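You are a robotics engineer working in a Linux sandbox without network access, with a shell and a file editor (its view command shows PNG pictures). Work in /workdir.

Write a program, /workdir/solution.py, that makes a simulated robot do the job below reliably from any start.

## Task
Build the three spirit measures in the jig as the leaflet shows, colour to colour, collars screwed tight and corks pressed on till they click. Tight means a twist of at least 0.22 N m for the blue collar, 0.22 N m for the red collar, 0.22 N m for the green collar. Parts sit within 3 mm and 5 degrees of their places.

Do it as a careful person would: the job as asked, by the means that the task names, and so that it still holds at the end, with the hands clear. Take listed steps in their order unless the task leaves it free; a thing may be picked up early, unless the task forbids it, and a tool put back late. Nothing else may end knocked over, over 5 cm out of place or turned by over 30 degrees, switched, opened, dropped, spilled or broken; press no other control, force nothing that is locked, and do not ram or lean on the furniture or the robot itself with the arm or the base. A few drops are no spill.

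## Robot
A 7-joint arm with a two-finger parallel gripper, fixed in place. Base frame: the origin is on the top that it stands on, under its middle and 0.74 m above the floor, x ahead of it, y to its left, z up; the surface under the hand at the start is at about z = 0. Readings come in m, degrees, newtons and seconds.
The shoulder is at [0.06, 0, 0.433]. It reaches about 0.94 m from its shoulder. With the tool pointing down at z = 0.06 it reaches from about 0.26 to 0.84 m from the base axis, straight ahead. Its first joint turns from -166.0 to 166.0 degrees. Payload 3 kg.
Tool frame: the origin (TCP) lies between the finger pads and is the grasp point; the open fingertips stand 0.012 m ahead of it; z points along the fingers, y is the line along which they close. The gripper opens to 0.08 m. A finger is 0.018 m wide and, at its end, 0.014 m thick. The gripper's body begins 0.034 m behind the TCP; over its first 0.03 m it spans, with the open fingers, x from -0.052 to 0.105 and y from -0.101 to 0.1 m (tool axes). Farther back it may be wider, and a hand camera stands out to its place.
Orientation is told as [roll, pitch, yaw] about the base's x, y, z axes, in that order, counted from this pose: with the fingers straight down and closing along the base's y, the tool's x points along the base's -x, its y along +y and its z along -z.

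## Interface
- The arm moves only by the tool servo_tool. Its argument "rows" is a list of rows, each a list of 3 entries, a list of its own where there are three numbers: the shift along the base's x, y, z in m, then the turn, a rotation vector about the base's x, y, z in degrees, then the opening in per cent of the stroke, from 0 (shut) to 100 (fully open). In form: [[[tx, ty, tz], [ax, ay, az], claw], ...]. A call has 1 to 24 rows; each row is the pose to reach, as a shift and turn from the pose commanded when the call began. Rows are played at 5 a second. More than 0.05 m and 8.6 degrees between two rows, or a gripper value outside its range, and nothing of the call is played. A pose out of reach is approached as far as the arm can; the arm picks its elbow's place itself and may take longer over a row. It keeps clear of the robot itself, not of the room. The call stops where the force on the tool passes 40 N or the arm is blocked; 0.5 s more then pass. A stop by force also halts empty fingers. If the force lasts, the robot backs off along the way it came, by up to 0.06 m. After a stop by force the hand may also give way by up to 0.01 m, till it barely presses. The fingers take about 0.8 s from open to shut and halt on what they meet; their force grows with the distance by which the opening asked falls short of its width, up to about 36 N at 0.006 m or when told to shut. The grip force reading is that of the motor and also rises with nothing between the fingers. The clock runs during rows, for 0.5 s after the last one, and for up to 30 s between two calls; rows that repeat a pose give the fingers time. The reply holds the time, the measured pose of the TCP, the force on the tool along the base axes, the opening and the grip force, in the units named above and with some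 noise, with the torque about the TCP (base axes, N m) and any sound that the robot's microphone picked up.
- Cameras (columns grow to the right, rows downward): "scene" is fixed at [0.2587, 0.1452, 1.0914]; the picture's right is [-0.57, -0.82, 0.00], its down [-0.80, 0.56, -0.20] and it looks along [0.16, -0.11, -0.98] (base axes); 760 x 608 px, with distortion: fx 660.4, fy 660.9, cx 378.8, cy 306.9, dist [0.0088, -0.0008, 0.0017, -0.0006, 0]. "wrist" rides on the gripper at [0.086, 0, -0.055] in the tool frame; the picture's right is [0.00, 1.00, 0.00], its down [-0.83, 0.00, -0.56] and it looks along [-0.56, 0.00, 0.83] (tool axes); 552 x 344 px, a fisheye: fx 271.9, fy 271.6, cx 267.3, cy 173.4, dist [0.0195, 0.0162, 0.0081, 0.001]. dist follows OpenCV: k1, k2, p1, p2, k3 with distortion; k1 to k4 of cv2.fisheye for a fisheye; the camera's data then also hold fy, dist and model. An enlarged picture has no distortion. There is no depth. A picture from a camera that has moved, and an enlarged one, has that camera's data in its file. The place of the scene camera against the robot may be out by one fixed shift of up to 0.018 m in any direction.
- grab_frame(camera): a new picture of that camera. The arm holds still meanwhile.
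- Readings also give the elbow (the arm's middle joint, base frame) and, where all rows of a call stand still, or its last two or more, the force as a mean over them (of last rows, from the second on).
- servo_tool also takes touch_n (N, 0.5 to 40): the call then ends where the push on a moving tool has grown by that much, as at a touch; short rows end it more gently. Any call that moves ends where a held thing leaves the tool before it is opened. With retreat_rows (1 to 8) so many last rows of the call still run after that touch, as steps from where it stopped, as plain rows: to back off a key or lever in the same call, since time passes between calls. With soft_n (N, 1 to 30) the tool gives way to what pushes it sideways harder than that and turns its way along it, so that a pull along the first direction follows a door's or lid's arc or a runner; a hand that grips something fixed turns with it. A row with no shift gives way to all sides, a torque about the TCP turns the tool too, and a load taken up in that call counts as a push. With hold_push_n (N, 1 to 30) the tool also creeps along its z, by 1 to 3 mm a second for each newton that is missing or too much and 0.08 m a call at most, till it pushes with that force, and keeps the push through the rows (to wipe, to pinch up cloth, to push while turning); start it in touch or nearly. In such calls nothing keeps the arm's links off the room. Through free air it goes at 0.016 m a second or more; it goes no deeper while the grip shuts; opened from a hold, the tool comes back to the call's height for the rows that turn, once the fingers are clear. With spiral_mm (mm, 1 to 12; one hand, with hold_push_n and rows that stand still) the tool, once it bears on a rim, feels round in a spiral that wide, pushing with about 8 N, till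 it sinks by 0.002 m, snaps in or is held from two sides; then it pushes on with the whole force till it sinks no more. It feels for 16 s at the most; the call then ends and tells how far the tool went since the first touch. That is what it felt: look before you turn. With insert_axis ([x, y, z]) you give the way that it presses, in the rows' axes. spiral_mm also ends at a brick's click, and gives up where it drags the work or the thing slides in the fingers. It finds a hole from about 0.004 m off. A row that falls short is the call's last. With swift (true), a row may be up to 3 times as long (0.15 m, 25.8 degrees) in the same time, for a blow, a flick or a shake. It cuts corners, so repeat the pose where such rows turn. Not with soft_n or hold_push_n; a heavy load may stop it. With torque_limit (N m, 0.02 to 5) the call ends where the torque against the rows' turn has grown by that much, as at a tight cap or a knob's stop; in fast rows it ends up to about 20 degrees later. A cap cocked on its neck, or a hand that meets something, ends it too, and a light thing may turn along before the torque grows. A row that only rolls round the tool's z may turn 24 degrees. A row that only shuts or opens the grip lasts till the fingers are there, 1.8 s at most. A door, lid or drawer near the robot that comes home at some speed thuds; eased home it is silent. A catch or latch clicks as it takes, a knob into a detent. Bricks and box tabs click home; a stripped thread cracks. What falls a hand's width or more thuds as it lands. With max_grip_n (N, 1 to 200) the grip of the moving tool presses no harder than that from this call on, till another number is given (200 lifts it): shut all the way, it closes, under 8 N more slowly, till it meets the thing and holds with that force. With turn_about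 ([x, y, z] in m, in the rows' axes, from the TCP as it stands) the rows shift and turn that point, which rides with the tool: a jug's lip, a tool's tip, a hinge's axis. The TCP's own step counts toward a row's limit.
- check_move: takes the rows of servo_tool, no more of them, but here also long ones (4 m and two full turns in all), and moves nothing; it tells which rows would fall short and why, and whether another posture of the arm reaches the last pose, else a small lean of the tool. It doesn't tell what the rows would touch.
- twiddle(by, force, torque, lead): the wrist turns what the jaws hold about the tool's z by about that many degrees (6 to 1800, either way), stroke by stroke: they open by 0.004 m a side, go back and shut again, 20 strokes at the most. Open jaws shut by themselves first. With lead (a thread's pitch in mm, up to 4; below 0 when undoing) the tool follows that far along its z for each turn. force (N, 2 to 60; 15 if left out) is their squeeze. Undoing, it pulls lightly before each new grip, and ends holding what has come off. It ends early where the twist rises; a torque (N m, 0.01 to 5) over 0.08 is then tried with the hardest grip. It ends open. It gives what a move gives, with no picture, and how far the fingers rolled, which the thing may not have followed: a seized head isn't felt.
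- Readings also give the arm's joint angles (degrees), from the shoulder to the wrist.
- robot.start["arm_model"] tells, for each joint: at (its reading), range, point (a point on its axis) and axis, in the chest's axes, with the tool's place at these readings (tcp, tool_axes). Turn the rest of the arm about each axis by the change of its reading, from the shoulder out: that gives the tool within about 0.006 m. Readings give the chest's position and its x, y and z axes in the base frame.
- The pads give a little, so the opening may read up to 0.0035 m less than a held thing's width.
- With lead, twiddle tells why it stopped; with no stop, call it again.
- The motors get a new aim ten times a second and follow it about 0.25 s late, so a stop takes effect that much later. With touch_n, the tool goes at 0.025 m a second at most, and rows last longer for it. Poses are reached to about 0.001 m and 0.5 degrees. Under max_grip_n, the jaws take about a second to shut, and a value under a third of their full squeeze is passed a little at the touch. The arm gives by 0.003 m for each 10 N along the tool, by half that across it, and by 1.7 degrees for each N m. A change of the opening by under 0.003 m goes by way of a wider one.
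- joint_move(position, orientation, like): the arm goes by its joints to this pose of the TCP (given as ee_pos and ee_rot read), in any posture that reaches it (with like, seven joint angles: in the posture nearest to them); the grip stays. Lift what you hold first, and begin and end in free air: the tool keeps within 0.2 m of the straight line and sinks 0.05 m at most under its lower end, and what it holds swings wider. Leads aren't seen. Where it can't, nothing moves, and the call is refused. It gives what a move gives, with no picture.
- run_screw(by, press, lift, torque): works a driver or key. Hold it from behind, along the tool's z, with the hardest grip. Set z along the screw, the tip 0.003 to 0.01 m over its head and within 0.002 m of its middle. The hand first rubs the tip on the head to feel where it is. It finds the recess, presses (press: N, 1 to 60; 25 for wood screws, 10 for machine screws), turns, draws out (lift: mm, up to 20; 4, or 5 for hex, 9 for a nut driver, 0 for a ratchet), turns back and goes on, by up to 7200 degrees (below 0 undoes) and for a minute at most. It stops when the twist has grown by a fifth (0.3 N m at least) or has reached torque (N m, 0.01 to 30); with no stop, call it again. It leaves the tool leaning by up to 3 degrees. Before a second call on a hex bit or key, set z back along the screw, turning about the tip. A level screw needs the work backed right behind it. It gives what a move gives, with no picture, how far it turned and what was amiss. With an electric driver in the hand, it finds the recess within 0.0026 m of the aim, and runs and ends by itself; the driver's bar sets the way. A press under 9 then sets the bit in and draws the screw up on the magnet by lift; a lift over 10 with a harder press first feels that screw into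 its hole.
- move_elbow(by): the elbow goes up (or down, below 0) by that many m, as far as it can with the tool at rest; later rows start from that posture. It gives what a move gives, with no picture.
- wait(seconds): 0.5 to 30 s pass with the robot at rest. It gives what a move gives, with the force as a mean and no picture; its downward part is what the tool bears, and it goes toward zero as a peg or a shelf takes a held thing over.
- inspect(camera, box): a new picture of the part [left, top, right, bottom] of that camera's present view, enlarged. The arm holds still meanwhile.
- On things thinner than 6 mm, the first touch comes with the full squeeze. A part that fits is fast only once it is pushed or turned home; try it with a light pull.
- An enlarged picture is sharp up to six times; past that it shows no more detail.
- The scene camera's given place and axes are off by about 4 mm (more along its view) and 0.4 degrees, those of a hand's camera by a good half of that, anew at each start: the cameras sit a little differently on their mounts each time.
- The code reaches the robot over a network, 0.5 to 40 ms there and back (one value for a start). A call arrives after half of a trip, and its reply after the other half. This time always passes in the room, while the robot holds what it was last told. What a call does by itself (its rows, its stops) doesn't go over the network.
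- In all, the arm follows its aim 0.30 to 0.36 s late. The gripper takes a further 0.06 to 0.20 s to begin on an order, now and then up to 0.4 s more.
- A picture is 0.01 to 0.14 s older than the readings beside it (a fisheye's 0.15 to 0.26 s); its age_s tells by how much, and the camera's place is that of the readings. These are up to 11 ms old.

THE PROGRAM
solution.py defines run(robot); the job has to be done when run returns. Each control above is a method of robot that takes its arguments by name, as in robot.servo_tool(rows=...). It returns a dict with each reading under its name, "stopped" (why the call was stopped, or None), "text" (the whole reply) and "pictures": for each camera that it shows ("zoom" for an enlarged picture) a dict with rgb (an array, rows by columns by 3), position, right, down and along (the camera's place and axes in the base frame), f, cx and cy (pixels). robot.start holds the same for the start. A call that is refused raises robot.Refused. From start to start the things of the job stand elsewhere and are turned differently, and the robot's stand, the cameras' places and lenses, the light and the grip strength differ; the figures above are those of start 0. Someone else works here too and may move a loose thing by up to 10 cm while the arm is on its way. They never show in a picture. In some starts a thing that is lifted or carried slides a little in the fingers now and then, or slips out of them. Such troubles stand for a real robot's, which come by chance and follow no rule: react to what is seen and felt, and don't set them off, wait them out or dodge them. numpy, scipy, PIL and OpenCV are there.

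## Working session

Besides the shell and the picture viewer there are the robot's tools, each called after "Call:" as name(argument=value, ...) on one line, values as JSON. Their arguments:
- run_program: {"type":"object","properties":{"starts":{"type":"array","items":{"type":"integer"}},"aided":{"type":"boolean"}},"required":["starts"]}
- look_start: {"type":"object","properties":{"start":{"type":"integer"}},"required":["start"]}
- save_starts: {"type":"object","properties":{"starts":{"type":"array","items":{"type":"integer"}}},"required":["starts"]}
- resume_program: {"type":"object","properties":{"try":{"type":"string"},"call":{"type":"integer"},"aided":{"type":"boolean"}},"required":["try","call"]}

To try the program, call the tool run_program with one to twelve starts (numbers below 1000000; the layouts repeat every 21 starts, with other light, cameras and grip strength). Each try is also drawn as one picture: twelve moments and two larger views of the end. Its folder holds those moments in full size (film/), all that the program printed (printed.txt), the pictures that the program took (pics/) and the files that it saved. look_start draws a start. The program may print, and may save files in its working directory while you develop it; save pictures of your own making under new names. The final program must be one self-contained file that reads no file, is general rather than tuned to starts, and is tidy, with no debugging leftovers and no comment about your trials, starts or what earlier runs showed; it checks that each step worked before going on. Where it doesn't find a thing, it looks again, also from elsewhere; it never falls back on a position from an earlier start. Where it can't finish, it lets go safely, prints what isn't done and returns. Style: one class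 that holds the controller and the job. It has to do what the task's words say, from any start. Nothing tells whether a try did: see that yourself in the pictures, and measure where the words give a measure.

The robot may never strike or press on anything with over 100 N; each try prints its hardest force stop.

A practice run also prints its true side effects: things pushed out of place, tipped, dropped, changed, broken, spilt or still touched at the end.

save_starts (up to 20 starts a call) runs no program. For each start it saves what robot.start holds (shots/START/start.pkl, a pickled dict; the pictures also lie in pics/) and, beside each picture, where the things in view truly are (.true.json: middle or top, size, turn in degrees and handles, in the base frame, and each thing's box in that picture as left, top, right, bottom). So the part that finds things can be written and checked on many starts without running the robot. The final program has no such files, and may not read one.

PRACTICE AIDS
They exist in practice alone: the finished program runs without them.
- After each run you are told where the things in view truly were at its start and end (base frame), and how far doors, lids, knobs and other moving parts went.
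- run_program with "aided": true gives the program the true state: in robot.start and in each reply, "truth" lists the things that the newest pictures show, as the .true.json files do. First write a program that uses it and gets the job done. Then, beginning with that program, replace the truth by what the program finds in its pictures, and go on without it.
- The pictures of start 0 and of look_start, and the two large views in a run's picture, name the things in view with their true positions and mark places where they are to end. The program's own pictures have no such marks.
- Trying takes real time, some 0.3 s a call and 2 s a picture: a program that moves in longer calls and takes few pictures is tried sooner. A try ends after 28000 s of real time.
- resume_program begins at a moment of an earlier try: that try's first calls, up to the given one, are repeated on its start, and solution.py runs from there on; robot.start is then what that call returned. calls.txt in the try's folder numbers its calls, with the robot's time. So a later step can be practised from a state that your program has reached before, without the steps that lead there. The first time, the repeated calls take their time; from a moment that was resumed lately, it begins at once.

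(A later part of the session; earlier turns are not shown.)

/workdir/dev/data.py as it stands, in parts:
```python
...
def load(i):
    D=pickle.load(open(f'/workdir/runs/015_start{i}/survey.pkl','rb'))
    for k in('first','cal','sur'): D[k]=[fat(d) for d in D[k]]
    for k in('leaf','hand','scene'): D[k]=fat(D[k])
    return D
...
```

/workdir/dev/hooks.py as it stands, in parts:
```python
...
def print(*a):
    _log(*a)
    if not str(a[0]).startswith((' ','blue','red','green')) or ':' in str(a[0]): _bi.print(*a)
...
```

```bash
cd /workdir/dev && cat src/50_motion.py src/60_looking.py
```

```text
# ---------------------------------------------------------------- the controller and the job

class MeasureBuilder:
    """Drives the arm, keeps a model of the table and works through the leaflet."""

    def __init__(self, robot):
        self.robot = robot
        self.random = np.random.default_rng(1)
        self.stand = placed(ROBOT_STAND, ORIGIN, UPRIGHT)
        self.fixtures = [self.stand]
        self.jig = None
        self.loose = []
        self.stacks = {colour: [] for colour in SOCKET_Y}
        self.load = None
        self.mount = np.zeros(7)
        self.note(robot.start)
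        self.opening = min(self.width, FULL_OPENING)
        lens = make_view(robot.grab_frame(camera="wrist")["pictures"]["wrist"])
        self.lens = changed(lens, eye=(lens.eye - self.p) @ self.R, axes=self.R.T @ lens.axes)

    # ------------------------------------------------------------ moving

    def note(self, reply):
        self.reply = reply
        self.p = np.array(reply["ee_pos"], float)
        self.R = Rotation.from_euler("xyz", reply["ee_rot"], degrees=True).as_matrix() @ FINGERS_DOWN
        self.joints = np.array(reply["joint angles"], float)
        self.width = reply["gripper_width"]

    def row(self, shift=ORIGIN, swing=ORIGIN):
        return [shift.tolist(), swing.tolist(), float(100 * self.opening / FULL_OPENING)]

    def servo(self, p, R=None, step=0.03, **options):
        """Moves the tool along a straight line; tells whether the robot ended the move early."""
        shift, swing = p - self.p, ORIGIN if R is None else turn_between(self.R, R)
        count = min(23, int(max(np.linalg.norm(shift) / step, np.linalg.norm(swing) / 8)) + 1)
        rows = [self.row(shift * share, swing * share) for share in np.arange(1, count + 1) / count]
        self.note(self.robot.servo_tool(rows=rows + rows[-1:], **options))
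        self.check_load()
        return bool(self.reply["stopped"])

    def move(self, p, R=None, step=0.03):
        """A straight move that has to arrive."""
        if self.servo(p, R, step):
            raise RuntimeError(f"a move was stopped: {self.reply['stopped']}")
        if np.linalg.norm(p - self.p) > 6 * MM:
            raise RuntimeError("a move fell short")

    def settle(self, p, R, tolerance):
        """Creeps up on a pose, since the joints stick a little."""
        for _ in range(15):
            error, twist = p - self.p, turn_between(self.R, R)
            if np.hypot(error[X], error[Y]) < tolerance and abs(error[Z]) < 2 * tolerance and max(abs(twist)) < 0.6:
                return
            if self.servo(self.p + error / 2, turn(twist / 2) @ self.R):
                raise RuntimeError(f"a move was stopped: {self.reply['stopped']}")

    def set_opening(self, opening):
        self.opening = opening
        self.note(self.robot.servo_tool(rows=[self.row()] * 2))

    def check_load(self):
        if self.load is not None and self.width < self.load.width - 3 * MM:
            kind, self.load = self.load.kind, None
            raise RuntimeError(f"the {kind} slipped out of the fingers")

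    # ------------------------------------------------------------ planning

    def parts(self):
        return self.loose + [part for stack in self.stacks.values() for part in stack]

    def clearance(self, q, width, ignore=(), with_load=True):
        """For each row of joint angles, how far the arm, the hand and its load stay from everything else."""
        p, R, links = arm_pose(q)
        boxes = hand_boxes(width)
        hand = np.vstack([along_line(*edge, 15 * MM) for box in boxes for edge in box_edges(box)])
        load = skin_of(self.load) if with_load and self.load is not None else np.empty((0, 3))
        points = np.vstack([hand, load]) @ R.transpose(0, 2, 1) + p[:, None]
        at_tip = np.r_[hand[:, Z] > -25 * MM, np.ones(len(load))]
        gap = (points[..., Z] + 15 * MM * at_tip).min(axis=1)
        for fixture in self.fixtures:
            solid = fixture.shape.boxes
            gap = np.minimum(gap, (gap_to_boxes((links - fixture.p) @ fixture.R, solid) - LINK_RADII).min(axis=1))
            near = gap_to_boxes((p - fixture.p) @ fixture.R, solid) < 0.25
            gap[near] = np.minimum(gap[near], gap_to_boxes((points[near] - fixture.p) @ fixture.R, solid).min(axis=1))
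        others = [skin_of(part) for part in self.parts() if not any(part is skipped for skipped in ignore)]
        if others:
            others = cKDTree(np.vstack(others))
            gap = np.minimum(gap, (others.query(links)[0] - LINK_RADII).min(axis=1))
            if len(load):
                gap = np.minimum(gap, others.query(points[:, len(hand):])[0].min(axis=1) - 3 * MM)
            for i, near in enumerate(others.query_ball_point(p - 0.05 * R[:, :, Z], 0.17)):
                gap[i] = gap_to_boxes((others.data[near] - p[i]) @ R[i], boxes).min(initial=gap[i])
        return gap

    def rank(self, options, width, ignore=(), wanted=20 * MM, with_load=True):
        """The options whose path of poses the arm can follow without touching anything, best first."""
        feasible = []
        for option in options:
            q = np.stack([postures(p, R) for p, R in option.path])
            cost = strain(q).max(axis=0) + np.nan_to_num(joint_distance(q[0], self.joints)) / 150
            if np.isfinite(cost.min()):
                q = q[:, cost.argmin()]
                gap = self.clearance(q, width, ignore, with_load).min()
                if gap > 2 * MM:
                    cost = option.cost + cost.min() + 6 * max(1 - gap / wanted, 0) ** 2
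                    feasible.append(changed(option, joints=q[0], gap=gap, cost=cost))
        return sorted(feasible, key=lambda option: option.cost)

    def waypoints(self, start, goal):
        """Postures to pass through: above both ends of a journey, and scattered between them."""
        ladders = [[start], [goal]]
        for ladder in ladders:
            for rise in (0.04, 0.05, 0.06, 0.08):
                ladder.append(lifted(ladder[-1], rise))
        first, last = ladders[0][-1], ladders[1][-1]
        scattered = first + self.random.uniform(0, 1, (300, 1)) * (last - first) + self.random.normal(0, 20, (300, 7))
        scattered = np.clip(scattered, JOINT_LOW, JOINT_HIGH)
        steepest = np.argsort(arm_pose(scattered)[1][:, Z, Z])[:25]
        return np.vstack([ladders[0][1:], ladders[1][1:], scattered[steepest]])

    def route(self, goal):
        """The shortest chain of postures to the goal that keeps clear of everything, or None."""
        nodes = np.vstack([self.joints, goal, self.waypoints(self.joints, goal)])
        ends, end_gaps = arm_pose(nodes[:2])[0], self.clearance(nodes[:2], self.width)

        def clear(q):
            away = np.linalg.norm(arm_pose(q)[0][:, None] - ends, axis=-1)
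            needed = (np.minimum(0.6 * end_gaps, end_gaps - MM) + 0.15 * away).min(axis=1)
            return self.clearance(q, self.width) >= np.minimum(needed, 0.05)

        nodes = nodes[clear(nodes)]
        lengths = joint_distance(nodes[:, None], nodes[None]) + 10
        checked = set()
        for _ in range(80):
            distances, before = shortest_path(lengths, directed=False, indices=1, return_predecessors=True)
            if not np.isfinite(distances[0]):
                break
            chain = [0]
            while chain[-1] != 1:
                chain.append(before[chain[-1]])
            for a, b in zip(chain, chain[1:]):
                if (a, b) not in checked:
                    if not clear(np.linspace(nodes[a], nodes[b], int(lengths[a, b] / 2.5))).all():
                        lengths[a, b] = lengths[b, a] = np.inf
                        break
                    checked.add((a, b))
            else:
                return nodes[chain]
        return None

    def follow(self, chain):
        """Goes through the postures in hops short enough to stay on the lines between them."""
        for start, end in zip(chain, chain[1:]):
            for q in np.linspace(start, end, int(joint_distance(start, end) / 60) + 2)[1:]:
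                (p,), (R,), _ = arm_pose(q[None])
                angles = Rotation.from_matrix(R @ FINGERS_DOWN).as_euler("xyz", degrees=True)
                self.note(self.robot.joint_move(position=p.tolist(), orientation=angles.tolist(), like=q.tolist()))
                self.check_load()
                if self.reply["stopped"]:
                    raise RuntimeError(f"a move was stopped: {self.reply['stopped']}")
                if joint_distance(self.joints, q) > 30:
                    return False
        return True

    def go_to_best(self, ranked):
        """Travels to the start of the first option that can be reached, and returns that option or None."""
        for option in (ranked[:5] * 4)[:10]:
            chain = self.route(option.joints)
            try:
                if chain is not None and self.follow(chain):
                    return option
            except self.robot.Refused:
                continue
        return None

    # ------------------------------------------------------------ looking

    def rest(self):
        self.note(self.robot.wait(seconds=0.7))
        self.check_load()

    def zoom(self, target, span):
        """An enlarged wrist picture, taken at rest, that shows about span to each side of the target."""
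        self.rest()
        target = (target - self.p) @ self.R
        half = self.lens.focal[X] * np.arctan(span / np.linalg.norm(target - self.lens.eye))
        half = np.clip(half, 30, self.lens.size[Y] / 2)
        middle = np.clip(project(self.lens, target), half, self.lens.size - half)
        box = [int(edge) for edge in (*(middle - half), *(middle + half))]
        view = make_view(self.robot.inspect(camera="wrist", box=box)["pictures"]["zoom"], (self.p, self.R, self.width))
        return remounted(changed(view, eye=self.p + self.R @ self.lens.eye, axes=self.R @ self.lens.axes), self.mount)

    def look_at(self, target, distance, span, slants=(0, 15, 30), bearings=range(0, 360, 30)):
        """A picture of the target from a distance, in a list that stays empty if the camera can't get there."""
        options = []
        for slant in slants:
            for bearing in bearings:
                R = tool_axes(bearing, CAMERA_PITCH - slant)
                eye = target + distance * spin(Z, bearing) @ spin(Y, -slant) @ UP
                hidden = behind(self.stand, target + circle(0.05, 0.01, 0.04), eye).mean()
                options.append(Record(path=[(eye - R @ self.lens.eye, R)], cost=abs(slant - slants[0]) / 20 + 4 * hidden))
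        ranked = self.rank(options, self.width, wanted=0.06)
        return [self.zoom(target, span)] if self.go_to_best([o for o in ranked if o.gap > 0.015]) else []

    def on_table(self, x, y, z=0.0):
        return self.jig.p + self.jig.R @ [x, y, z]

    def jig_bearings(self, *turns):
        return heading(self.jig.R[:, X]) + np.array(turns)

    def find_jig(self):
        """Finds the jig in the scene picture, or else from elsewhere, and confirms it from above."""
        self.move(np.r_[self.p[:Z], 0.45])
        for attempt in range(6):
            scene = make_view(self.robot.grab_frame(camera="scene")["pictures"]["scene"])
            guess = match_jig(scene)
            if guess.match < 0.55:
                wrist = make_view(self.robot.grab_frame(camera="wrist")["pictures"]["wrist"])
                guess = max(guess, match_jig(wrist), key=lambda jig: jig.match)
            if guess.match > 0.55:
                self.fixtures = [self.stand, placed(WALLS, guess.p, guess.R), placed(UNSEEN_PARTS, guess.p, guess.R)]
                aim = guess.p
            else:
                self.fixtures = [self.stand]
                aim = spin(Z, 25 * (-1) ** attempt) @ (scene.eye - scene.axes[:, Z] * scene.eye[Z] / scene.axes[Z, Z])
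                aim = 0.42 * unit(aim)
            for view in self.look_at(aim, 0.5, 0.25):
                jig = match_jig(view)
                if jig.match > 0.5:
                    self.jig = fit_pose([view], jig, [5 * MM, 5 * MM, 0, 0, 0, 3], 8, 3 * MM, [self.stand])
                    self.fixtures = [self.stand, placed(WALLS, jig.p, jig.R), placed(UNSEEN_PARTS, jig.p, jig.R)]
                    return view
        raise RuntimeError("the jig was not found")

    def find_leaflet(self):
        for turns in ((0, -25, 25), (-50, 50), (-90, 90)):
            for view in self.look_at(self.on_table(0.33, 0, 0.1), 0.5, 0.3, (30, 15), self.jig_bearings(*turns)):
                guesses = [placed(LEAFLET, self.on_table(0.26, 0), spin(Z, yaw) @ spin(Y, -LEAFLET_SLOPE))
                           for yaw in self.jig_bearings(*np.arange(-10, 10.1, 1.25))]
                leaflet = max((slide_over_table(view, guess, 0.11, 15 * MM) for guess in guesses), key=lambda g: g.match)
                if leaflet.match > 0.5:
                    return leaflet
        raise RuntimeError("the leaflet was not found")

    def table_floor(self):
        return table_grid(np.arange(-0.35, 0.46, 4 * MM), np.arange(-0.62, 0.62, 4 * MM), 0.012) @ self.jig.R.T + self.jig.p

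    def survey(self, slants=(0, 15, 30)):
        """Pictures of the whole table from above."""
        views = []
        for x, y in SURVEY_AIMS:
            outward = self.on_table(x, y) - SHOULDER * [1, 1, 0]
            aim = self.on_table(x, y) + unit(outward) * max(0.24 - np.linalg.norm(outward), 0)
            views += self.look_at(aim, 0.46, 0.24, slants)
        return views

    def update_loose(self, views):
        """Replaces what is known of the loose parts by what the views show, where they show the table."""
        found = find_parts(views, self.table_floor(), self.fixtures)
        unseen = [part for part in self.loose if not views_of(part.p, views, self.fixtures)
                  and all(np.linalg.norm(part.p - other.p) > 0.03 for other in found)]
        self.loose = found + unseen

    def calibrate(self, far_view):
        """Measures the jig's place and the camera's mount together, from all sides."""
        views = [far_view]
        for side, y in ((0, 0.04), (90, -0.04), (180, -0.04), (270, 0.04)):
            bearings = self.jig_bearings(side, side - 25, side + 25)
            views += (self.look_at(self.on_table(0, y), 0.2, 0.125, (25, 10), bearings)
                      or self.look_at(self.on_table(0, y), 0.33, 0.17, (15, 0, 30), bearings))
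        others = [self.stand] + [part for part in self.loose if np.linalg.norm(part.p - self.jig.p) < 0.25]
        fit = fit_pose(views, self.jig, [6 * MM, 6 * MM, 0, 0, 0, 2, *MOUNT_DOUBT], 30, 2.5 * MM, others)
        if len(views) < 4 or fit.support < 0.5:
            raise RuntimeError("the jig could not be measured")
        self.fixtures[0] = fit
        self.jig, self.mount = fit, fit.mount

    def take_stock(self):
        far_view = self.find_jig()
        leaflet = self.find_leaflet()
        views = self.survey()
        self.fixtures = [self.jig, self.stand, placed(WALLS, self.jig.p, self.jig.R), leaflet]
        self.update_loose(views)
        self.calibrate(far_view)
```

```bash
cd /workdir/dev && cat src/70_job.py hooks.py build.py off.py data.py det3.py; cat src_v1/40_parts.py
```

```text
    # ------------------------------------------------------------ picking up

    def seat_of(self, kind, colour):
        """The part at its place in the measure of that colour."""
        if kind == "body":
            return make_part(kind, colour, self.on_table(0, SOCKET_Y[colour] * MM, JIG_FLOOR), self.jig.R)
        body = self.stacks[colour][0]
        height = KINDS[kind].seat * MM + SPACER_RISE * (colour == "red" and kind in ("spacer", "collar", "cork"))
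        return make_part(kind, colour, body.p + height * body.R[:, Z], body.R)

    def grasp_point(self, part, R):
        height = KINDS[part.kind].grip * MM + SPACER_RISE * (part.shape is TALL_BODY)
        point = part.p + height * part.R[:, Z]
        lowest = 12 * MM * abs(R[Z, Z]) + 9 * MM * abs(R[Z, X]) + 1.5 * MM
        return np.r_[point[:Z], max(point[Z], lowest)]

    def grasps(self, part, colour):
        """The ways to take a part off the table, best first; it counts how well it can then be put in place."""
        width = (KINDS[part.kind].width + 18) * MM
        ranked = []
        for tilt in (0, 12, -12, 22, -20, 32, 42):
            options, onward = [], None
            for yaw in range(0, 360, 10):
                R = tool_axes(yaw, tilt)
                p = self.grasp_point(part, R)
                if onward is None or part.kind == "body":
                    onward = self.placements(self.held(part, p, R), colour)
                back = max(part.shape.height + 0.045 - p[Z], 0.075 - p[Z]) / -R[Z, Z]
                path = [(p - share * back * R[:, Z], R) for share in (1, 0.5, 0)]
                options.append(Record(path=path, cost=abs(tilt) / 10 + (onward[0].cost if onward else 30), width=width))
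            ranked = sorted(ranked + self.rank(options, width, [part]), key=lambda option: option.cost)
            if ranked and ranked[0].cost < 4 + abs(tilt) / 10:
                break
        return ranked

    @staticmethod
    def held(part, p, R):
        """The part in the frame of the tool."""
        return changed(part, p=(part.p - p) @ R, R=R.T @ part.R, width=KINDS[part.kind].width * MM)

    def forget(self, part):
        self.loose = [other for other in self.loose if other is not part]

    def choose_part(self, kind, colour):
        """A loose part of that kind; the table is searched again if none is known."""
        for slants in ((0, 15, 30), (30, 15), None):
            parts = [part for part in self.loose if part.kind == kind and part.colour in (None, colour)]
            if parts:
                return min(parts, key=lambda part: np.linalg.norm(part.p - self.jig.p) - part.score)
            if slants:
                self.update_loose(self.survey(slants))
        raise RuntimeError(f"no {kind} was found")

    def sight_part(self, part):
        """The part as a close picture shows it, or None if it isn't there."""
        view = self.zoom(part.p + UP * min(part.shape.height, 0.1) / 2, 0.04 + part.shape.height / 4)
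        others = self.fixtures + [other for other in self.parts() if other is not part
                                  and np.linalg.norm(other.p - part.p) < 0.15]
        seen = recognise([view], part.p, 0.014, others)
        if (seen.kind, seen.colour) != (part.kind, part.colour) or seen.score < 0.3:
            return None
        seen = fit_pose([view], seen, [2 * MM, 2 * MM, 0, 0, 0, 3 * (part.kind == "body")], 8, others=others)
        return seen if seen.support > 0.35 else None

    def fetch(self, kind, colour):
        """Picks up a part of that kind, looking for it again whenever it isn't where it was."""
        for _ in range(5):
            part = self.choose_part(kind, colour)
            way = self.go_to_best(self.grasps(part, colour))
            if way is None:
                raise RuntimeError(f"the {kind} is out of reach")
            self.set_opening(way.width)
            seen = self.sight_part(part)
            if seen is not None:
                self.forget(part)
                self.loose.append(seen)
                return self.grasp(seen, way)
            self.update_loose(self.look_at(part.p, 0.42, 0.2))
        raise RuntimeError(f"the {kind} was not found again")

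    def grasp(self, part, way):
        (above, R), (planned, _) = way.path[0], way.path[-1]
        p = self.grasp_point(part, R)
        above = above + p - planned
        if np.linalg.norm(above - self.p) > 3 * MM:
            self.move(above, R)
        if self.servo(p + UP * MM, R, touch_n=10):
            raise RuntimeError(f"the fingers met something beside the {part.kind}")
        self.settle(p, R, 0.8 * MM)
        self.set_opening(0)
        load = self.held(part, self.p, self.R)
        if abs(self.width + MM - load.width) > 2.5 * MM:
            raise RuntimeError(f"the fingers missed the {part.kind}")
        self.forget(part)
        self.load = changed(load, p=load.p * [1, 0, 1], width=self.width)
        self.move(above, R)

    # ------------------------------------------------------------ putting in place

    def descent(self, load, seat, R):
        """The TCP above the seat with the load clear of the measure, and as far down as the stem lets the hand go."""
        low = seat.p - R @ load.p
        if load.kind == "body":
            return low + 0.045 * UP, low
        body = self.stacks[seat.socket][0]
        tip = body.p + body.shape.height * body.R[:, Z]
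        stem = np.linspace(tip, tip - 0.07 * body.R[:, Z], 15)
        lifts = np.arange(0, tip[Z] - seat.p[Z] + 0.02, 0.5 * MM)[:, None] * body.R[:, Z]
        gaps = gap_to_boxes((stem - (low + lifts)[:, None]) @ R, hand_boxes(0)[:6]).min(axis=1)
        blocked = np.flatnonzero(gaps < 2.5 * MM)
        return low + lifts[-1], low + lifts[blocked[-1] + 1 if len(blocked) else 0]

    def placements(self, load, colour):
        """The ways to bring a load upright onto its seat, best first."""
        seat = changed(self.seat_of(load.kind, colour), socket=colour)
        options = []
        for yaw in range(0, 360, 180 if load.kind == "body" else 10):
            R = seat.R @ spin(Z, yaw) @ load.R.T
            above, low = self.descent(load, seat, R)
            path = [(p, R) for p in np.linspace(above, low, 3)]
            options.append(Record(path=path, cost=(low + R @ load.p - seat.p)[Z] / 0.03, yaw=yaw))
        return self.rank(options, load.width + 10 * MM, self.stacks[colour], with_load=False)

    def measure_load(self, view):
        """Corrects the load's pose in the fingers, in case it has slid."""
        in_tool = changed(view, eye=(view.eye - self.p) @ self.R, axes=self.R.T @ view.axes,
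                          hand=(ORIGIN, UPRIGHT, self.width))
        doubt = [2 * MM, 0.5 * MM, 2 * MM, 1, 3, 3 * (self.load.kind == "body")]
        fit = fit_pose([in_tool], self.load, doubt, 25)
        if fit.support < 0.35:
            raise RuntimeError(f"the {fit.kind} was not seen in the fingers")
        self.load = fit

    def measure_body(self, view, colour):
        stack = self.stacks[colour]
        others = [part for part in self.parts() if part is not stack[0] and np.linalg.norm(part.p - stack[0].p) < 0.17]
        if self.load is not None:
            others.append(changed(self.load, p=self.p + self.R @ self.load.p, R=self.R @ self.load.R))
        fit = fit_pose([view], stack[0], [0.7 * MM, 0.7 * MM, 0, 0.4, 0.4, 1], 8, others=others + [self.jig, self.stand])
        if fit.support < 0.3:
            raise RuntimeError(f"the {colour} body was not seen in its socket")
        stack[0] = fit

    def deliver(self, colour):
        """Carries the load to the measure of that colour and lets it down onto its seat."""
        kind = self.load.kind
        way = self.go_to_best(self.placements(self.load, colour))
        if way is None:
            raise RuntimeError(f"the {kind} can't be put in place as it is held")
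        if kind == "body":
            self.measure_load(self.zoom(self.p + self.R @ self.load.p + 0.04 * UP, 0.075))
        else:
            view = self.zoom(self.p - 0.055 * UP, 0.065)
            self.measure_load(view)
            self.measure_body(view, colour)
        seat = changed(self.seat_of(kind, colour), socket=colour)
        R = seat.R @ spin(Z, way.yaw) @ self.load.R.T
        above, low = self.descent(self.load, seat, R)
        if KINDS[kind].entry is None:
            entry = above - 0.016 * seat.R[:, Z]
        else:
            entry = max(seat.p + KINDS[kind].entry * MM * seat.R[:, Z] - R @ self.load.p, low, key=lambda p: p[Z])
        self.move(entry, R)
        self.settle(entry, R, 0.5 * MM)
        seats = np.linalg.norm(low + R @ self.load.p - seat.p) < MM
        touched = entry is not low and self.servo(low - 2 * MM * seats * UP, R, 5 * MM, touch_n=5)
        short = (self.p - low)[Z]
        print(f"  {kind} touched {touched} short {short / MM:.1f} {self.reply.get('heard')}")
        if short > (7 if kind in ("collar", "cork") else 3) * MM:
            self.move(above, R)
            raise RuntimeError(f"the {kind} caught on its way down")
        if kind == "cork":
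            self.press_cork()
        width, self.load = self.load.width, None
        self.set_opening(width + 12 * MM)
        self.stacks[colour].append(seat)
        self.move(above, R)

    def press_cork(self):
        for _ in range(5):
            if self.reply.get("heard"):
                return
            self.servo(self.p - 1.2 * MM * UP)
            print("  cork", self.reply["contact_force"], self.reply.get("heard"))

    def check_seat(self, colour):
        """How far the top part of a measure sits above its place, and how far it leans."""
        stack = self.stacks[colour]
        part = stack[-1]
        view = self.zoom(middle_of(part) if part.kind != "body" else part.p + 0.06 * UP, 0.03 + part.shape.height / 3)
        if part.kind == "body":
            fit = fit_pose([view], part, [MM, MM, 2 * MM, 2, 2, 3], 16, others=[self.jig, self.stand])
            self.measure_body(view, colour)
        else:
            fit = fit_pose([view], part, [0.7 * MM, 0.7 * MM, 3 * MM, 4, 4, 0], 16, others=stack[:-1])
        print(f"  seat {np.round((fit.p - part.p) / MM, 1)} lean {lean(fit.R):.1f} support {fit.support:.2f}")

    def tighten(self, colour):
        """Screws the collar down stroke by stroke until the twist has risen to the torque."""
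        collar = self.seat_of("collar", colour)
        p = collar.p + (KINDS["collar"].grip + 3) * MM * UP
        width = (KINDS["collar"].width + 12) * MM
        yaws = np.arange(0, 360, 10)
        poses = [Record(path=[(p + 0.05 * UP, tool_axes(yaw)), (p - 3 * MM * UP, tool_axes(yaw))], cost=0, yaw=yaw) for yaw in yaws]
        free = {option.yaw for option in self.rank(poses, width, self.stacks[colour]) if option.gap > 6 * MM}
        options = []
        for pose in poses:
            stroke = next((turned for turned in range(0, 140, 10) if (pose.yaw - turned - 10) % 360 not in free), 140)
            if pose.yaw in free and stroke >= 40:
                options.append(changed(pose, cost=200 / stroke, stroke=stroke))
        ranked = [option for option in self.rank(options, width, self.stacks[colour])
                  if option.joints[6] + option.stroke < JOINT_HIGH[6]]
        way = self.go_to_best(ranked)
        if way is None:
            raise RuntimeError("there is no room to turn the collar")
        R, turned = way.path[0][1], 0
        self.set_opening(width)
        while turned < 2200:
            self.move(p, R)
            self.settle(p, R, 0.8 * MM)
            self.note(self.robot.twiddle(by=way.stroke, force=20, torque=COLLAR_TORQUE, lead=THREAD_PITCH))
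            text = self.reply["text"]
            turned += way.stroke
            p[Z] = max(p[Z] - way.stroke / 360 * THREAD_PITCH * MM, collar.p[Z] + KINDS["collar"].grip * MM)
            self.opening = self.width
            if "rose to the torque" in text:
                self.move(self.p + 0.05 * UP)
                return
        raise RuntimeError("the collar did not get tight")

    # ------------------------------------------------------------ the job

    def back_off(self):
        if self.load is None:
            self.set_opening(min(self.width + 0.01, FULL_OPENING))
        self.servo(self.p + 0.06 * UP)

    def add_part(self, kind, colour):
        for _ in range(3):
            try:
                if self.load is None:
                    self.fetch(kind, colour)
                self.deliver(colour)
                if kind == "collar":
                    self.tighten(colour)
                self.check_seat(colour)
                return True
            except RuntimeError as setback:
                print(f"{colour} {kind}: {setback}")
                self.back_off()
        return False

    def run(self):
        self.take_stock()
        for kind, colours in LEAFLET_STEPS:
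            for colour in colours:
                if not self.add_part(kind, colour):
                    return
        self.move(self.p + 0.05 * UP)


def run(robot):
    MeasureBuilder(robot).run()


# ======================= DEV HOOKS =======================
import pickle as _pk, time as _time, builtins as _bi, traceback as _tb, sys as _sys, os as _os
_LOG=open('log.txt','w'); _S=Record(n=0,k=0,t=0,t0=_time.time(),fits=[],b=None,q=None)
def _log(*a): _bi.print(f'[{_S.n} {_S.t:.0f}]',*a,file=_LOG,flush=True)
def print(*a):
    _log(*a)
    if not str(a[0]).startswith((' ','blue','red','green')) or ':' in str(a[0]): _bi.print(*a)
class _Spy:
    def __init__(s,r): s.r=r; s.start=r.start; s.Refused=r.Refused
    def __getattr__(s,n):
        f=getattr(s.r,n)
        def g(**k):
            try: rep=f(**k)
            except s.r.Refused as e: _log('REFUSED',n,e,_S.q,np.round(k.get('like',0))); raise
            _S.n+=1; _S.t=rep.get('t',_S.t); _S.q=rep.get('joint angles')
            if n=='joint_move' and abs(np.array(rep['joint angles'])-k['like']).max()>12: _log('like',np.round(k['like']),rep['joint angles'])
            if rep.get('stopped') or rep.get('heard'): _log(n,'STOP',str(rep.get('stopped')).replace('the force on the tool changed by as much as was asked','touch')[:70].split(';')[0],rep.get('heard'),rep.get('ee_pos'),rep.get('contact_force'),rep.get('gripper_width'))
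            if 'short' in rep.get('text',''): _log(n,'SHORT',[l for l in rep['text'].split('\n') if 'short' in l],rep.get('joint angles'))
            return rep
        return g
_mv=make_view
def make_view(picture,hand=None):
    v=_mv(picture,hand); v.call=_S.n; return v
_fp=fit_pose
def fit_pose(views,thing,doubt,reach=10,spacing=1.2*MM,others=()):
    f=_fp(views,thing,doubt,reach,spacing,others); who=_sys._getframe(1).f_code.co_name; _S.k+=1
    kind=getattr(thing,'kind','jig')
    _log(f'    fit{_S.k:03d}',who,kind,'p',np.round(f.p*1e3,1),'d',np.round((f.p-thing.p)*1e3,1),'rot',np.round(turn_between(thing.R,f.R),1),'sup %.2f'%f.support,*( ['mount',np.round(f.mount*[1e3,1e3,1e3,1,1,1,100],2)] if f.mount.any() else []))
    ims=[]
    for v in views:
        _,uv,_n=edges_in_view(remounted(v,f.mount),f,max(spacing,1.5*MM),others); im=v.rgb.astype(np.uint8).copy()
        for u in uv: cv2.circle(im,tuple(np.round(u).astype(int)),0,(255,255,0),-1)
        ims.append(im[:552,:552])
    try: cv2.imwrite(f'fit{_S.k:03d}.jpg',np.hstack(ims)[:,:,::-1],[cv2.IMWRITE_JPEG_QUALITY,92])
    except Exception: pass
    slim=lambda v:{k:x for k,x in vars(v).items() if k not in('rgb','smooth','grain')}
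    st=lambda t:{k:x for k,x in vars(t).items() if k in('kind','colour','p','R','support','mount')}
    _S.fits.append(dict(k=_S.k,who=who,views=[slim(v) for v in views],init=st(thing),fit=st(f),others=[st(o) for o in others if hasattr(o,'kind')]))
    return f
_rec=recognise
def recognise(views,spot,radius,others,*a):
    r=_rec(views,spot,radius,others,*a)
    if _sys._getframe(1).f_code.co_name!='find_parts': _log('    recognise',r.kind,r.colour,'%.2f'%r.score,np.round((r.p-spot)*1e3,1))
    return r
_ul=MeasureBuilder.update_loose
def _u(s,*a):
    _ul(s,*a); _log('loose',len(s.loose),[(p.kind,p.colour,np.round(p.p[:2]*1e3).astype(int).tolist(),round(float(p.score),2)) for p in s.loose])
MeasureBuilder.update_loose=_u
_gb=MeasureBuilder.go_to_best
def _g(s,ranked):
    w=_gb(s,ranked); who=_sys._getframe(1).f_code.co_name
    if w is None: _log('    no way',who,len(ranked))
    elif who!='look_at': _log('    way',who,len(ranked),'cost %.1f gap %.0f'%(w.cost,w.gap*1e3),'tilt %.0f'%lean(-w.path[0][1]),np.round(w.joints).astype(int))
    return w
MeasureBuilder.go_to_best=_g
_bo=MeasureBuilder.back_off
def _b(s):
    for cam in('scene','wrist'): cv2.imwrite(f'setback{_S.n}_{cam}.jpg',s.robot.grab_frame(camera=cam)['pictures'][cam]['rgb'][:,:,::-1])
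    _log('    at',np.round(s.p,3),s.width); _bo(s)
MeasureBuilder.back_off=_b
def _state(s):
    def enc(t):
        d={k:x for k,x in vars(t).items() if k not in('shape','view')}; d['shape']=next(n for n,x in {**globals(),**SHAPES}.items() if x is t.shape); return d
    return dict(fixtures=[enc(f) for f in s.fixtures],loose=[enc(f) for f in s.loose],stacks={c:[enc(f) for f in v] for c,v in s.stacks.items()},mount=s.mount,lens=(s.lens.eye,s.lens.axes),opening=s.opening)
def _restore(s,D):
    dec=lambda d:Record(**{**d,'shape':{**globals(),**SHAPES}[d['shape']]})
    s.fixtures=[dec(f) for f in D['fixtures']]; s.jig=s.fixtures[0]; s.stand=s.fixtures[1]; s.loose=[dec(f) for f in D['loose']]; s.stacks={c:[dec(f) for f in v] for c,v in D['stacks'].items()}
    s.mount=D['mount']; s.lens=changed(s.lens,eye=D['lens'][0],axes=D['lens'][1]); s.opening=D['opening']
_ap=MeasureBuilder.add_part; _STATES={}
def _a(s,kind,colour):
    if RESUME and _S.skip:
        if (kind,colour)!=RESUME[1]: return True
        _S.skip=False
    _STATES[kind,colour]=(_S.n,_state(s)); _log('=====',colour,kind,'call',_S.n)
    return _ap(s,kind,colour)
MeasureBuilder.add_part=_a
RESUME=None
#RESUME#
_S.skip=True
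if RESUME:
    _S.n=RESUME[0]; MeasureBuilder.take_stock=lambda s:_restore(s,_pk.loads(RESUME[2]))
def run(robot):
    try:
        b=MeasureBuilder(_Spy(robot))
        (EXPERIMENT(b) if 'EXPERIMENT' in globals() else b.run())
    except Exception as e:
        _log(_tb.format_exc()); _bi.print('EXC',_S.n,repr(e),_tb.extract_tb(e.__traceback__)[-1][1:3])
    finally:
        _pk.dump(dict(fits=_S.fits,states=_STATES),open('dev.pkl','wb')); _bi.print('real %.0f s cpu %.0f'%(_time.time()-_S.t0,_time.process_time()))
import sys,glob,pickle
src=''.join(open(f).read() for f in sorted(glob.glob('/workdir/dev/src/*.py')))
a=sys.argv[1:]
if a[:1]!=['clean']:
    h=open('/workdir/dev/hooks.py').read()
    if len(a)>=3:
        n,st=pickle.load(open(f'/workdir/runs/{a[0]}/dev.pkl','rb'))['states'][a[1],a[2]]
        h=h.replace('#RESUME#',f'RESUME=({n},({a[1]!r},{a[2]!r}),{pickle.dumps(st)!r})'); print('resume',a[0],'call',n)
    src+=h
    if len(a) in(1,4): src+=open(a[-1]).read()
open('/workdir/solution.py','w').write(src); compile(src,'s','exec')
from data import *
np.set_printoptions(precision=3,suppress=True,linewidth=200)
def builder(run,kind,colour):
    n,D=pickle.load(open(f'/workdir/runs/{run}/dev.pkl','rb'))['states'][kind,colour]
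    s=MeasureBuilder.__new__(MeasureBuilder); s.random=np.random.default_rng(1); s.load=None
    dec=lambda d:Record(**{**d,'shape':{**globals(),**SHAPES}[d['shape']]})
    s.fixtures=[dec(f) for f in D['fixtures']]; s.jig=s.fixtures[0]; s.stand=s.fixtures[1]; s.loose=[dec(f) for f in D['loose']]; s.stacks={c:[dec(f) for f in v] for c,v in D['stacks'].items()}
    s.mount=D['mount']; s.lens=Record(eye=D['lens'][0],axes=D['lens'][1]); s.opening=D['opening']; s.width=s.opening
    s.joints=np.array([0,10,0,140,0,30,-45.])
    return s
def put(s,q):
    s.joints=np.array(q,float); (s.p,),(s.R,),_=arm_pose(s.joints[None])
import sys,glob,pickle,os,time,json
src=''.join(open(f).read() for f in sorted(glob.glob('/workdir/dev/src/*.py')))
exec(compile(src,'all','exec'))
from util import save,tile
def fat(d):
    if d is None: return None
    v=make_view(dict(rgb=d['rgb'],position=d['eye'],right=d['axes'][:,0],down=d['axes'][:,1],along=d['axes'][:,2],f=d['focal'][0],fy=d['focal'][1],cx=d['centre'][0],cy=d['centre'][1],model=d['model'],dist=d['dist']),d['hand']); return v
def load(i):
    D=pickle.load(open(f'/workdir/runs/015_start{i}/survey.pkl','rb'))
    for k in('first','cal','sur'): D[k]=[fat(d) for d in D[k]]
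    for k in('leaf','hand','scene'): D[k]=fat(D[k])
    return D
def draw(view,thing,spacing=1.2*MM,im=None,others=(),col=(255,255,0)):
    _,uv,n=edges_in_view(view,thing,spacing,others)
    if im is None: im=view.rgb.astype(np.uint8).copy()
    for u in uv: cv2.circle(im,tuple(np.round(u).astype(int)),0,col,-1)
    return im
CAM_EYE=np.array([.086,0,-.055]); a_=np.radians(34.1); CAM_AXES=np.array([[0,1,0],[-np.cos(a_),0,-np.sin(a_)],[-np.sin(a_),0,np.cos(a_)]]).T
def retool(v):
    p,R,_=v.hand; return changed(v,eye=p+R@CAM_EYE,axes=R@CAM_AXES)
from det import *
from collections import Counter
for i in map(int,sys.argv[1:]):
    t=time.time(); D,V,jig,lf=setup(i); t1=time.time(); fx=[stand,jig,lf]
    floor=table_grid(np.arange(-0.33,0.45,4*MM),np.arange(-0.61,0.61,4*MM),0.012)@jig.R.T+jig.p
    P=find_parts(V,floor,fx); bad=[];err=[]
    for T in D['truth']:
        p=min(P,key=lambda p:np.linalg.norm(p.p[:2]-T['centre'][:2])); d=np.linalg.norm(p.p[:2]-T['centre'][:2]); err.append(d)
        if d>0.012 or p.kind!=kind_of(T['name']) or (p.colour and p.colour not in T['name']): bad.append((T['name'],p.kind,p.colour,round(d,3)))
        if p.kind=='body':
            e=(heading(p.R[:,0])-T['yaw'])%180-90
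            if abs(e)>6: bad.append(('yaw',round(e)))
    need=Counter((k,c if KINDS[k].badge else None) for k,cs in LEAFLET_STEPS for c in cs); got=Counter((p.kind,p.colour) for p in P)
    print(i,len(P),round(t1-t,1),round(time.time()-t1,1),'maxerr',round(max(err)*1e3,1),bad,'missing',dict(need-got),'extra',dict(got-need),'lowest',[(p.kind,round(p.score,2)) for p in P[-4:]])
# ---------------------------------------------------------------- the parts

COLOURS = tuple(SOCKET_Y)
LEAFLET_STEPS = [("body", COLOURS), ("seal", COLOURS), ("plunger", COLOURS), ("tube", COLOURS),
                 ("spacer", ("red",)), ("collar", COLOURS), ("cork", COLOURS)]

# grip: height of the TCP on the part; width: between the pads there; seat: its height on the short body;
# paint: a ring (radius, height) on the part and the tints that it may have; badge: a ring in its own colour.
KINDS = {
    "body": Record(grip=125, width=7.2, seat=0, entry=18, paint=(17, 58), tints=COLOURS, badge=(17, 58)),
    "seal": Record(grip=13.5, width=39, seat=59, entry=19, paint=(17.2, 8), tints=("orange",), badge=None),
    "plunger": Record(grip=28, width=14.8, seat=74, entry=None, paint=(6, 26), tints=("pale",), badge=None),
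    "tube": Record(grip=47, width=36, seat=67, entry=11, paint=(16.5, 44), tints=("pale",), badge=None),
    "spacer": Record(grip=26, width=36, seat=89.5, entry=10, paint=(14.5, 21), tints=("pale",), badge=None),
    "collar": Record(grip=13.5, width=43.4, seat=111, entry=None, paint=(12, 14), tints=COLOURS, badge=(12, 14)),
    "cork": Record(grip=26, width=19.8, seat=125, entry=None, paint=(6.8, 30), tints=("tan",), badge=(11.7, 8)),
}
SPACER_RISE = 15 * MM

# Log ratios against the table (red over green, blue over yellow): washed out by glare, and at their richest.
TINTS = {"pale": [(-0.03, 0.08), (-0.12, 0.27)], "tan": [(0.1, -0.2), (0.18, -0.35)],
         "orange": [(0.4, -0.42), (0.6, -1.0)], "red": [(0.35, -0.07), (1.3, -0.6)],
         "green": [(-0.22, 0.09), (-0.85, -0.08)], "blue": [(-0.16, 0.45), (-0.65, 1.15)]}


def make_part(kind, colour, p, R):
    shape = TALL_BODY if (kind, colour) == ("body", "red") else SHAPES[kind]
    return placed(shape, p, R, kind=kind, colour=colour if KINDS[kind].badge else None)


def middle_of(thing):
    return thing.p + thing.R[:, Z] * thing.shape.height / 2


def tint_of(view, thing, ring, others=()):
    """The tint of a ring on the thing, against the table round it."""
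    tones = []
    for points in (circle(*np.multiply(ring, MM), 1.5 * MM) @ thing.R.T + thing.p,
                   circle(thing.shape.radius + 14 * MM, 0, 3 * MM) + thing.p * [1, 1, 0]):
        points = points[in_sight(view, points, [thing, *others])]
        if len(points) < 3:
            return np.full(2, np.nan)
        tones.append(np.log(np.median(sample(view.rgb, project(view, points)), axis=0) + 8))
    red, green, blue = tones[0] - tones[1]
    return np.array([red - green, blue - (red + green) / 2])


def tint_misfit(tint, name):
    faint, rich = np.array(TINTS[name])
    share = np.clip((tint - faint) @ (rich - faint) / np.sum((rich - faint) ** 2), 0, 1)
    return np.nan_to_num(np.linalg.norm(tint - faint - share * (rich - faint)), nan=0.3)


def recognise(views, spot, radius, others, kinds=KINDS):
    """The upright part that explains best what the views show near a spot of the table."""
    best = Record(score=-np.inf)
    for kind in kinds:
        tall = kind == "body"
        guess = placed(BODY_WITHOUT_BAR if tall else SHAPES[kind], spot, UPRIGHT)
        sightings = []
        for view in views:
            found = slide_over_table(view, guess, radius * (1.6 if tall else 1), 3 * MM, others)
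            tint = tint_of(view, found, KINDS[kind].paint, others)
            misfit = min(tint_misfit(tint, name) for name in KINDS[kind].tints)
            sightings.append(changed(found, view=view, score=found.match - 1.5 * max(misfit - 0.06, 0)))
        sightings = sorted(sightings, key=lambda sighting: -sighting.score)[:2]
        score = np.mean([sighting.score for sighting in sightings]) + 0.08 * tall
        if score > best.score:
            best = Record(kind=kind, score=score, sightings=sightings)
    first, colour = best.sightings[0], None
    if KINDS[best.kind].badge:
        tints = [np.nan_to_num(tint_of(s.view, s, KINDS[best.kind].badge, others)) for s in best.sightings]
        colour = max(COLOURS, key=lambda name: unit(np.array(TINTS[name][1])) @ np.sum(tints, axis=0))
    part = make_part(best.kind, colour, np.mean([sighting.p for sighting in best.sightings], axis=0), UPRIGHT)
    if best.kind == "body":
        turns = [changed(first, shape=part.shape, R=spin(Z, yaw)) for yaw in range(0, 180, 4)]
        part.R = max(turns, key=lambda turned: slide_over_table(first.view, turned, 0, 3 * MM, others).match).R
    return changed(part, score=best.score)


def busy_spots(views, floor, fixtures):
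    """Points of a grid on the table round which the views show edges of many directions."""
    free = np.all([gap_to_boxes((floor - f.p) @ f.R, f.shape.boxes) > 8 * MM for f in fixtures], axis=0)
    total, count = 0, 0
    for view in views:
        seen = (in_sight(view, floor, fixtures) & free).astype(np.float32)
        grain = sample(view.grain, project(view, floor)) * seen[..., None]
        straight = np.linalg.norm(cv2.GaussianBlur(grain, (0, 0), 3.5), axis=-1)
        total = total + seen * (cv2.GaussianBlur(np.linalg.norm(grain, axis=-1), (0, 0), 3.5) - straight)
        count = count + seen
    busy = cv2.GaussianBlur(total / np.maximum(count, 1), (0, 0), 2)
    return floor[(busy == maximum_filter(busy, 9)) & (busy > 0.15)] * [1, 1, 0]


def views_of(spot, views, others):
    """The views that show the table round a spot, nearest first."""
    ring = spot + circle(0.025, 0.02, 0.02)
    return sorted((view for view in views if in_sight(view, ring, others).mean() > 0.75),
                  key=lambda view: np.linalg.norm(view.eye - spot))


def find_parts(views, floor, fixtures):
    """All upright parts that the views show on the table, the surest first."""
    found = []
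    for spot in busy_spots(views, floor, fixtures):
        showing = views_of(spot, views, fixtures)[:3]
        if showing:
            found.append(recognise(showing, spot, 0.026, fixtures))
    parts = []
    for part in sorted(found, key=lambda part: -part.score):
        room = min(gap_to_boxes((part.p - f.p) @ f.R, f.shape.boxes) for f in fixtures)
        if part.score > 0.45 and room > 5 * MM and all(np.linalg.norm(part.p - other.p) > 0.03 for other in parts):
            parts.append(part)
    return parts
```

View /workdir/start0/pics/000_scene.png

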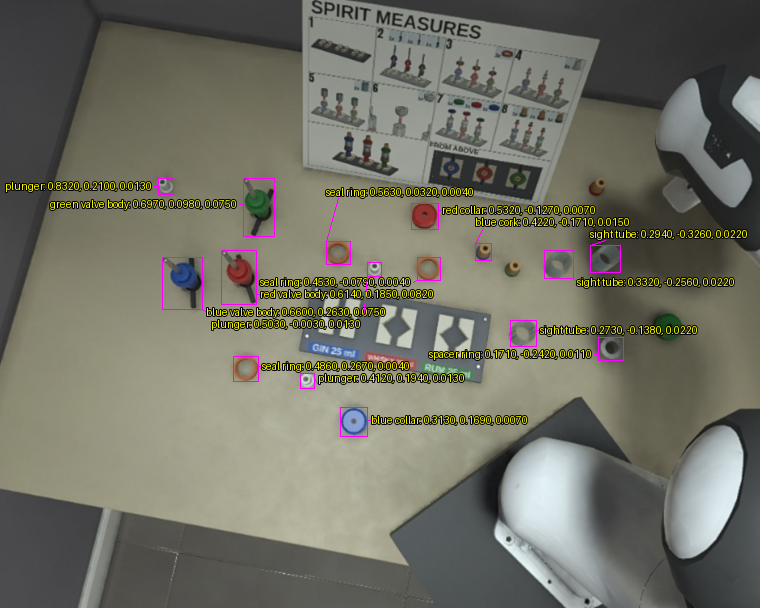

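```bash
cd /workdir && ls runs | tail -32 | tr '\n' ' '; ls shots | tr '\n' ' '; ls shots/1 shots/1/pics; python - <<'E'
import json,glob,pickle,numpy as np,re
for i in range(1,10):
    T={}
    for f in glob.glob(f'/workdir/shots/{i}/pics/*.true.json'):
        d=json.load(open(f)); d=d if isinstance(d,list) else d.get('things',d)
        if i==1 and not T: print(str(d)[:600])
        break
E
grep -h "recognise" runs/020_start*/log.txt | awk '{print $NF,$0}' | head -5; cat dev/det.py
```

```text
007_start9 008_start0 009_start0 010_start0 011_start0 012_start0 013_start0 014_start0 015_start0 015_start1 015_start2 015_start3 015_start4 015_start5 015_start6 015_start7 015_start8 015_start9 016_start4 017_start0 018_start0 019_start0 020_start1 020_start2 020_start3 020_start4 020_start5 020_start6 020_start7 020_start8 020_start9 021_start7 0 1 2 3 4 5 6 7 8 9 shots/1:
pics
start.pkl

shots/1/pics:
000_scene.json
000_scene.png
000_scene.true.json
000_wrist.json
000_wrist.png
000_wrist.true.json
[{'name': 'blue valve body', 'centre': [0.413, 0.428, 0.075], 'size': [0.04, 0.088, 0.149], 'yaw': 48.0, 'tilt': 0, 'foot_top_z': [0.0, 0.149], 'box': [427, 14, 546, 91]}, {'name': 'seal ring', 'centre': [0.549, 0.557, 0.004], 'size': [0.039, 0.039, 0.008], 'yaw': -37.0, 'tilt': 0, 'foot_top_z': [0.0, 0.008], 'box': [483, 126, 504, 151]}, {'name': 'plunger', 'centre': [0.259, 0.783, 0.013], 'size': [0.023, 0.023, 0.026], 'yaw': 26.0, 'tilt': 0, 'foot_top_z': [0.0, 0.026]}, {'name': 'sight tube', 'centre': [0.244, 0.02, 0.022], 'size': [0.036, 0.036, 0.044], 'yaw': 85.0, 'tilt': 0, 'foot_top_z'
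0.] [51 102]     recognise body blue 0.82 [0. 0. 0.]
] [76 146]     recognise body red 0.86 [0.8 2.5 0. ]
] [103 192]     recognise body green 0.87 [-0.8  1.7  0. ]
] [53 108]     recognise body blue 0.81 [1.6 1.6 0. ]
] [73 143]     recognise body red 0.80 [0.  2.6 0. ]
from data import *
C=[(p,R,np.r_[m,0]) for p,R,m in pickle.load(open("cal.pkl","rb"))]
stand=placed(ROBOT_STAND,ORIGIN,UPRIGHT)
def setup(i):
    D=load(i); p,R,m=C[i]; v=retool(D['leaf']); jig=placed(JIG,p,R)
    lf=max((slide_over_table(v,placed(LEAFLET,p+R@[0.26,0,0],R@spin(Z,a)@spin(Y,-LEAFLET_SLOPE)),0.09,12*MM) for a in np.arange(-8,9,2.)),key=lambda t:t.match)
    lf=fit_pose([v],lf,[.01,.01,0,0,0,3],reach=10,spacing=5*MM)
    return D,[retool(s) for s in D['sur']],jig,lf
def busy_spots(views, floor, fixtures):
    total,count=0,0
    free=np.all([gap_to_boxes((floor-f.p)@f.R,f.shape.boxes)>10*MM for f in fixtures],axis=0)
    for view in views:
        seen=in_sight(view,floor,fixtures)&free
        seen=cv2.erode(seen.astype(np.uint8),np.ones((5,5)))
        total=total+np.linalg.norm(sample(view.grain,project(view,floor)),axis=-1)*seen; count=count+seen
    busy=cv2.GaussianBlur(total/np.maximum(count,1),(0,0),6)
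    peaks=(busy==maximum_filter(busy,15))&(busy>0.08)
    return floor[peaks]*[1,1,0],busy[peaks],busy,count
KIND={'valve':'body','seal':'seal','plunger':'plunger','tube':'tube','spacer':'spacer','collar':'collar','cork':'cork'}
def kind_of(n): return [v for k,v in KIND.items() if k in n][0]
if __name__=='__main__':
  ims=[]
  for i in range(10):
    D,V,jig,lf=setup(i); t=time.time()
    floor=table_grid(np.arange(-0.33,0.45,2*MM),np.arange(-0.61,0.61,2*MM),0.012)@jig.R.T+jig.p
    S,val,busy,count=busy_spots(V,floor,[stand,jig,lf])
    out=[]
    for T in D['truth']:
        d=np.linalg.norm(S[:,:2]-T['centre'][:2],axis=1); k=d.argmin()
        if d[k]>0.012 or val[k]<0.2: out.append((T['name'],round(d[k]*1e3),round(float(val[k]),2)))
    print(i,round(lf.support,2),len(S),round(time.time()-t,1),out)
    im=np.dstack([busy*400,busy*400,busy*400+(count==0)*120+(count==1)*50]).clip(0,255).astype(np.uint8); ims.append(cv2.resize(im,None,fx=.6,fy=.6))
  save('/tmp/a.png',tile(ims,4))
```

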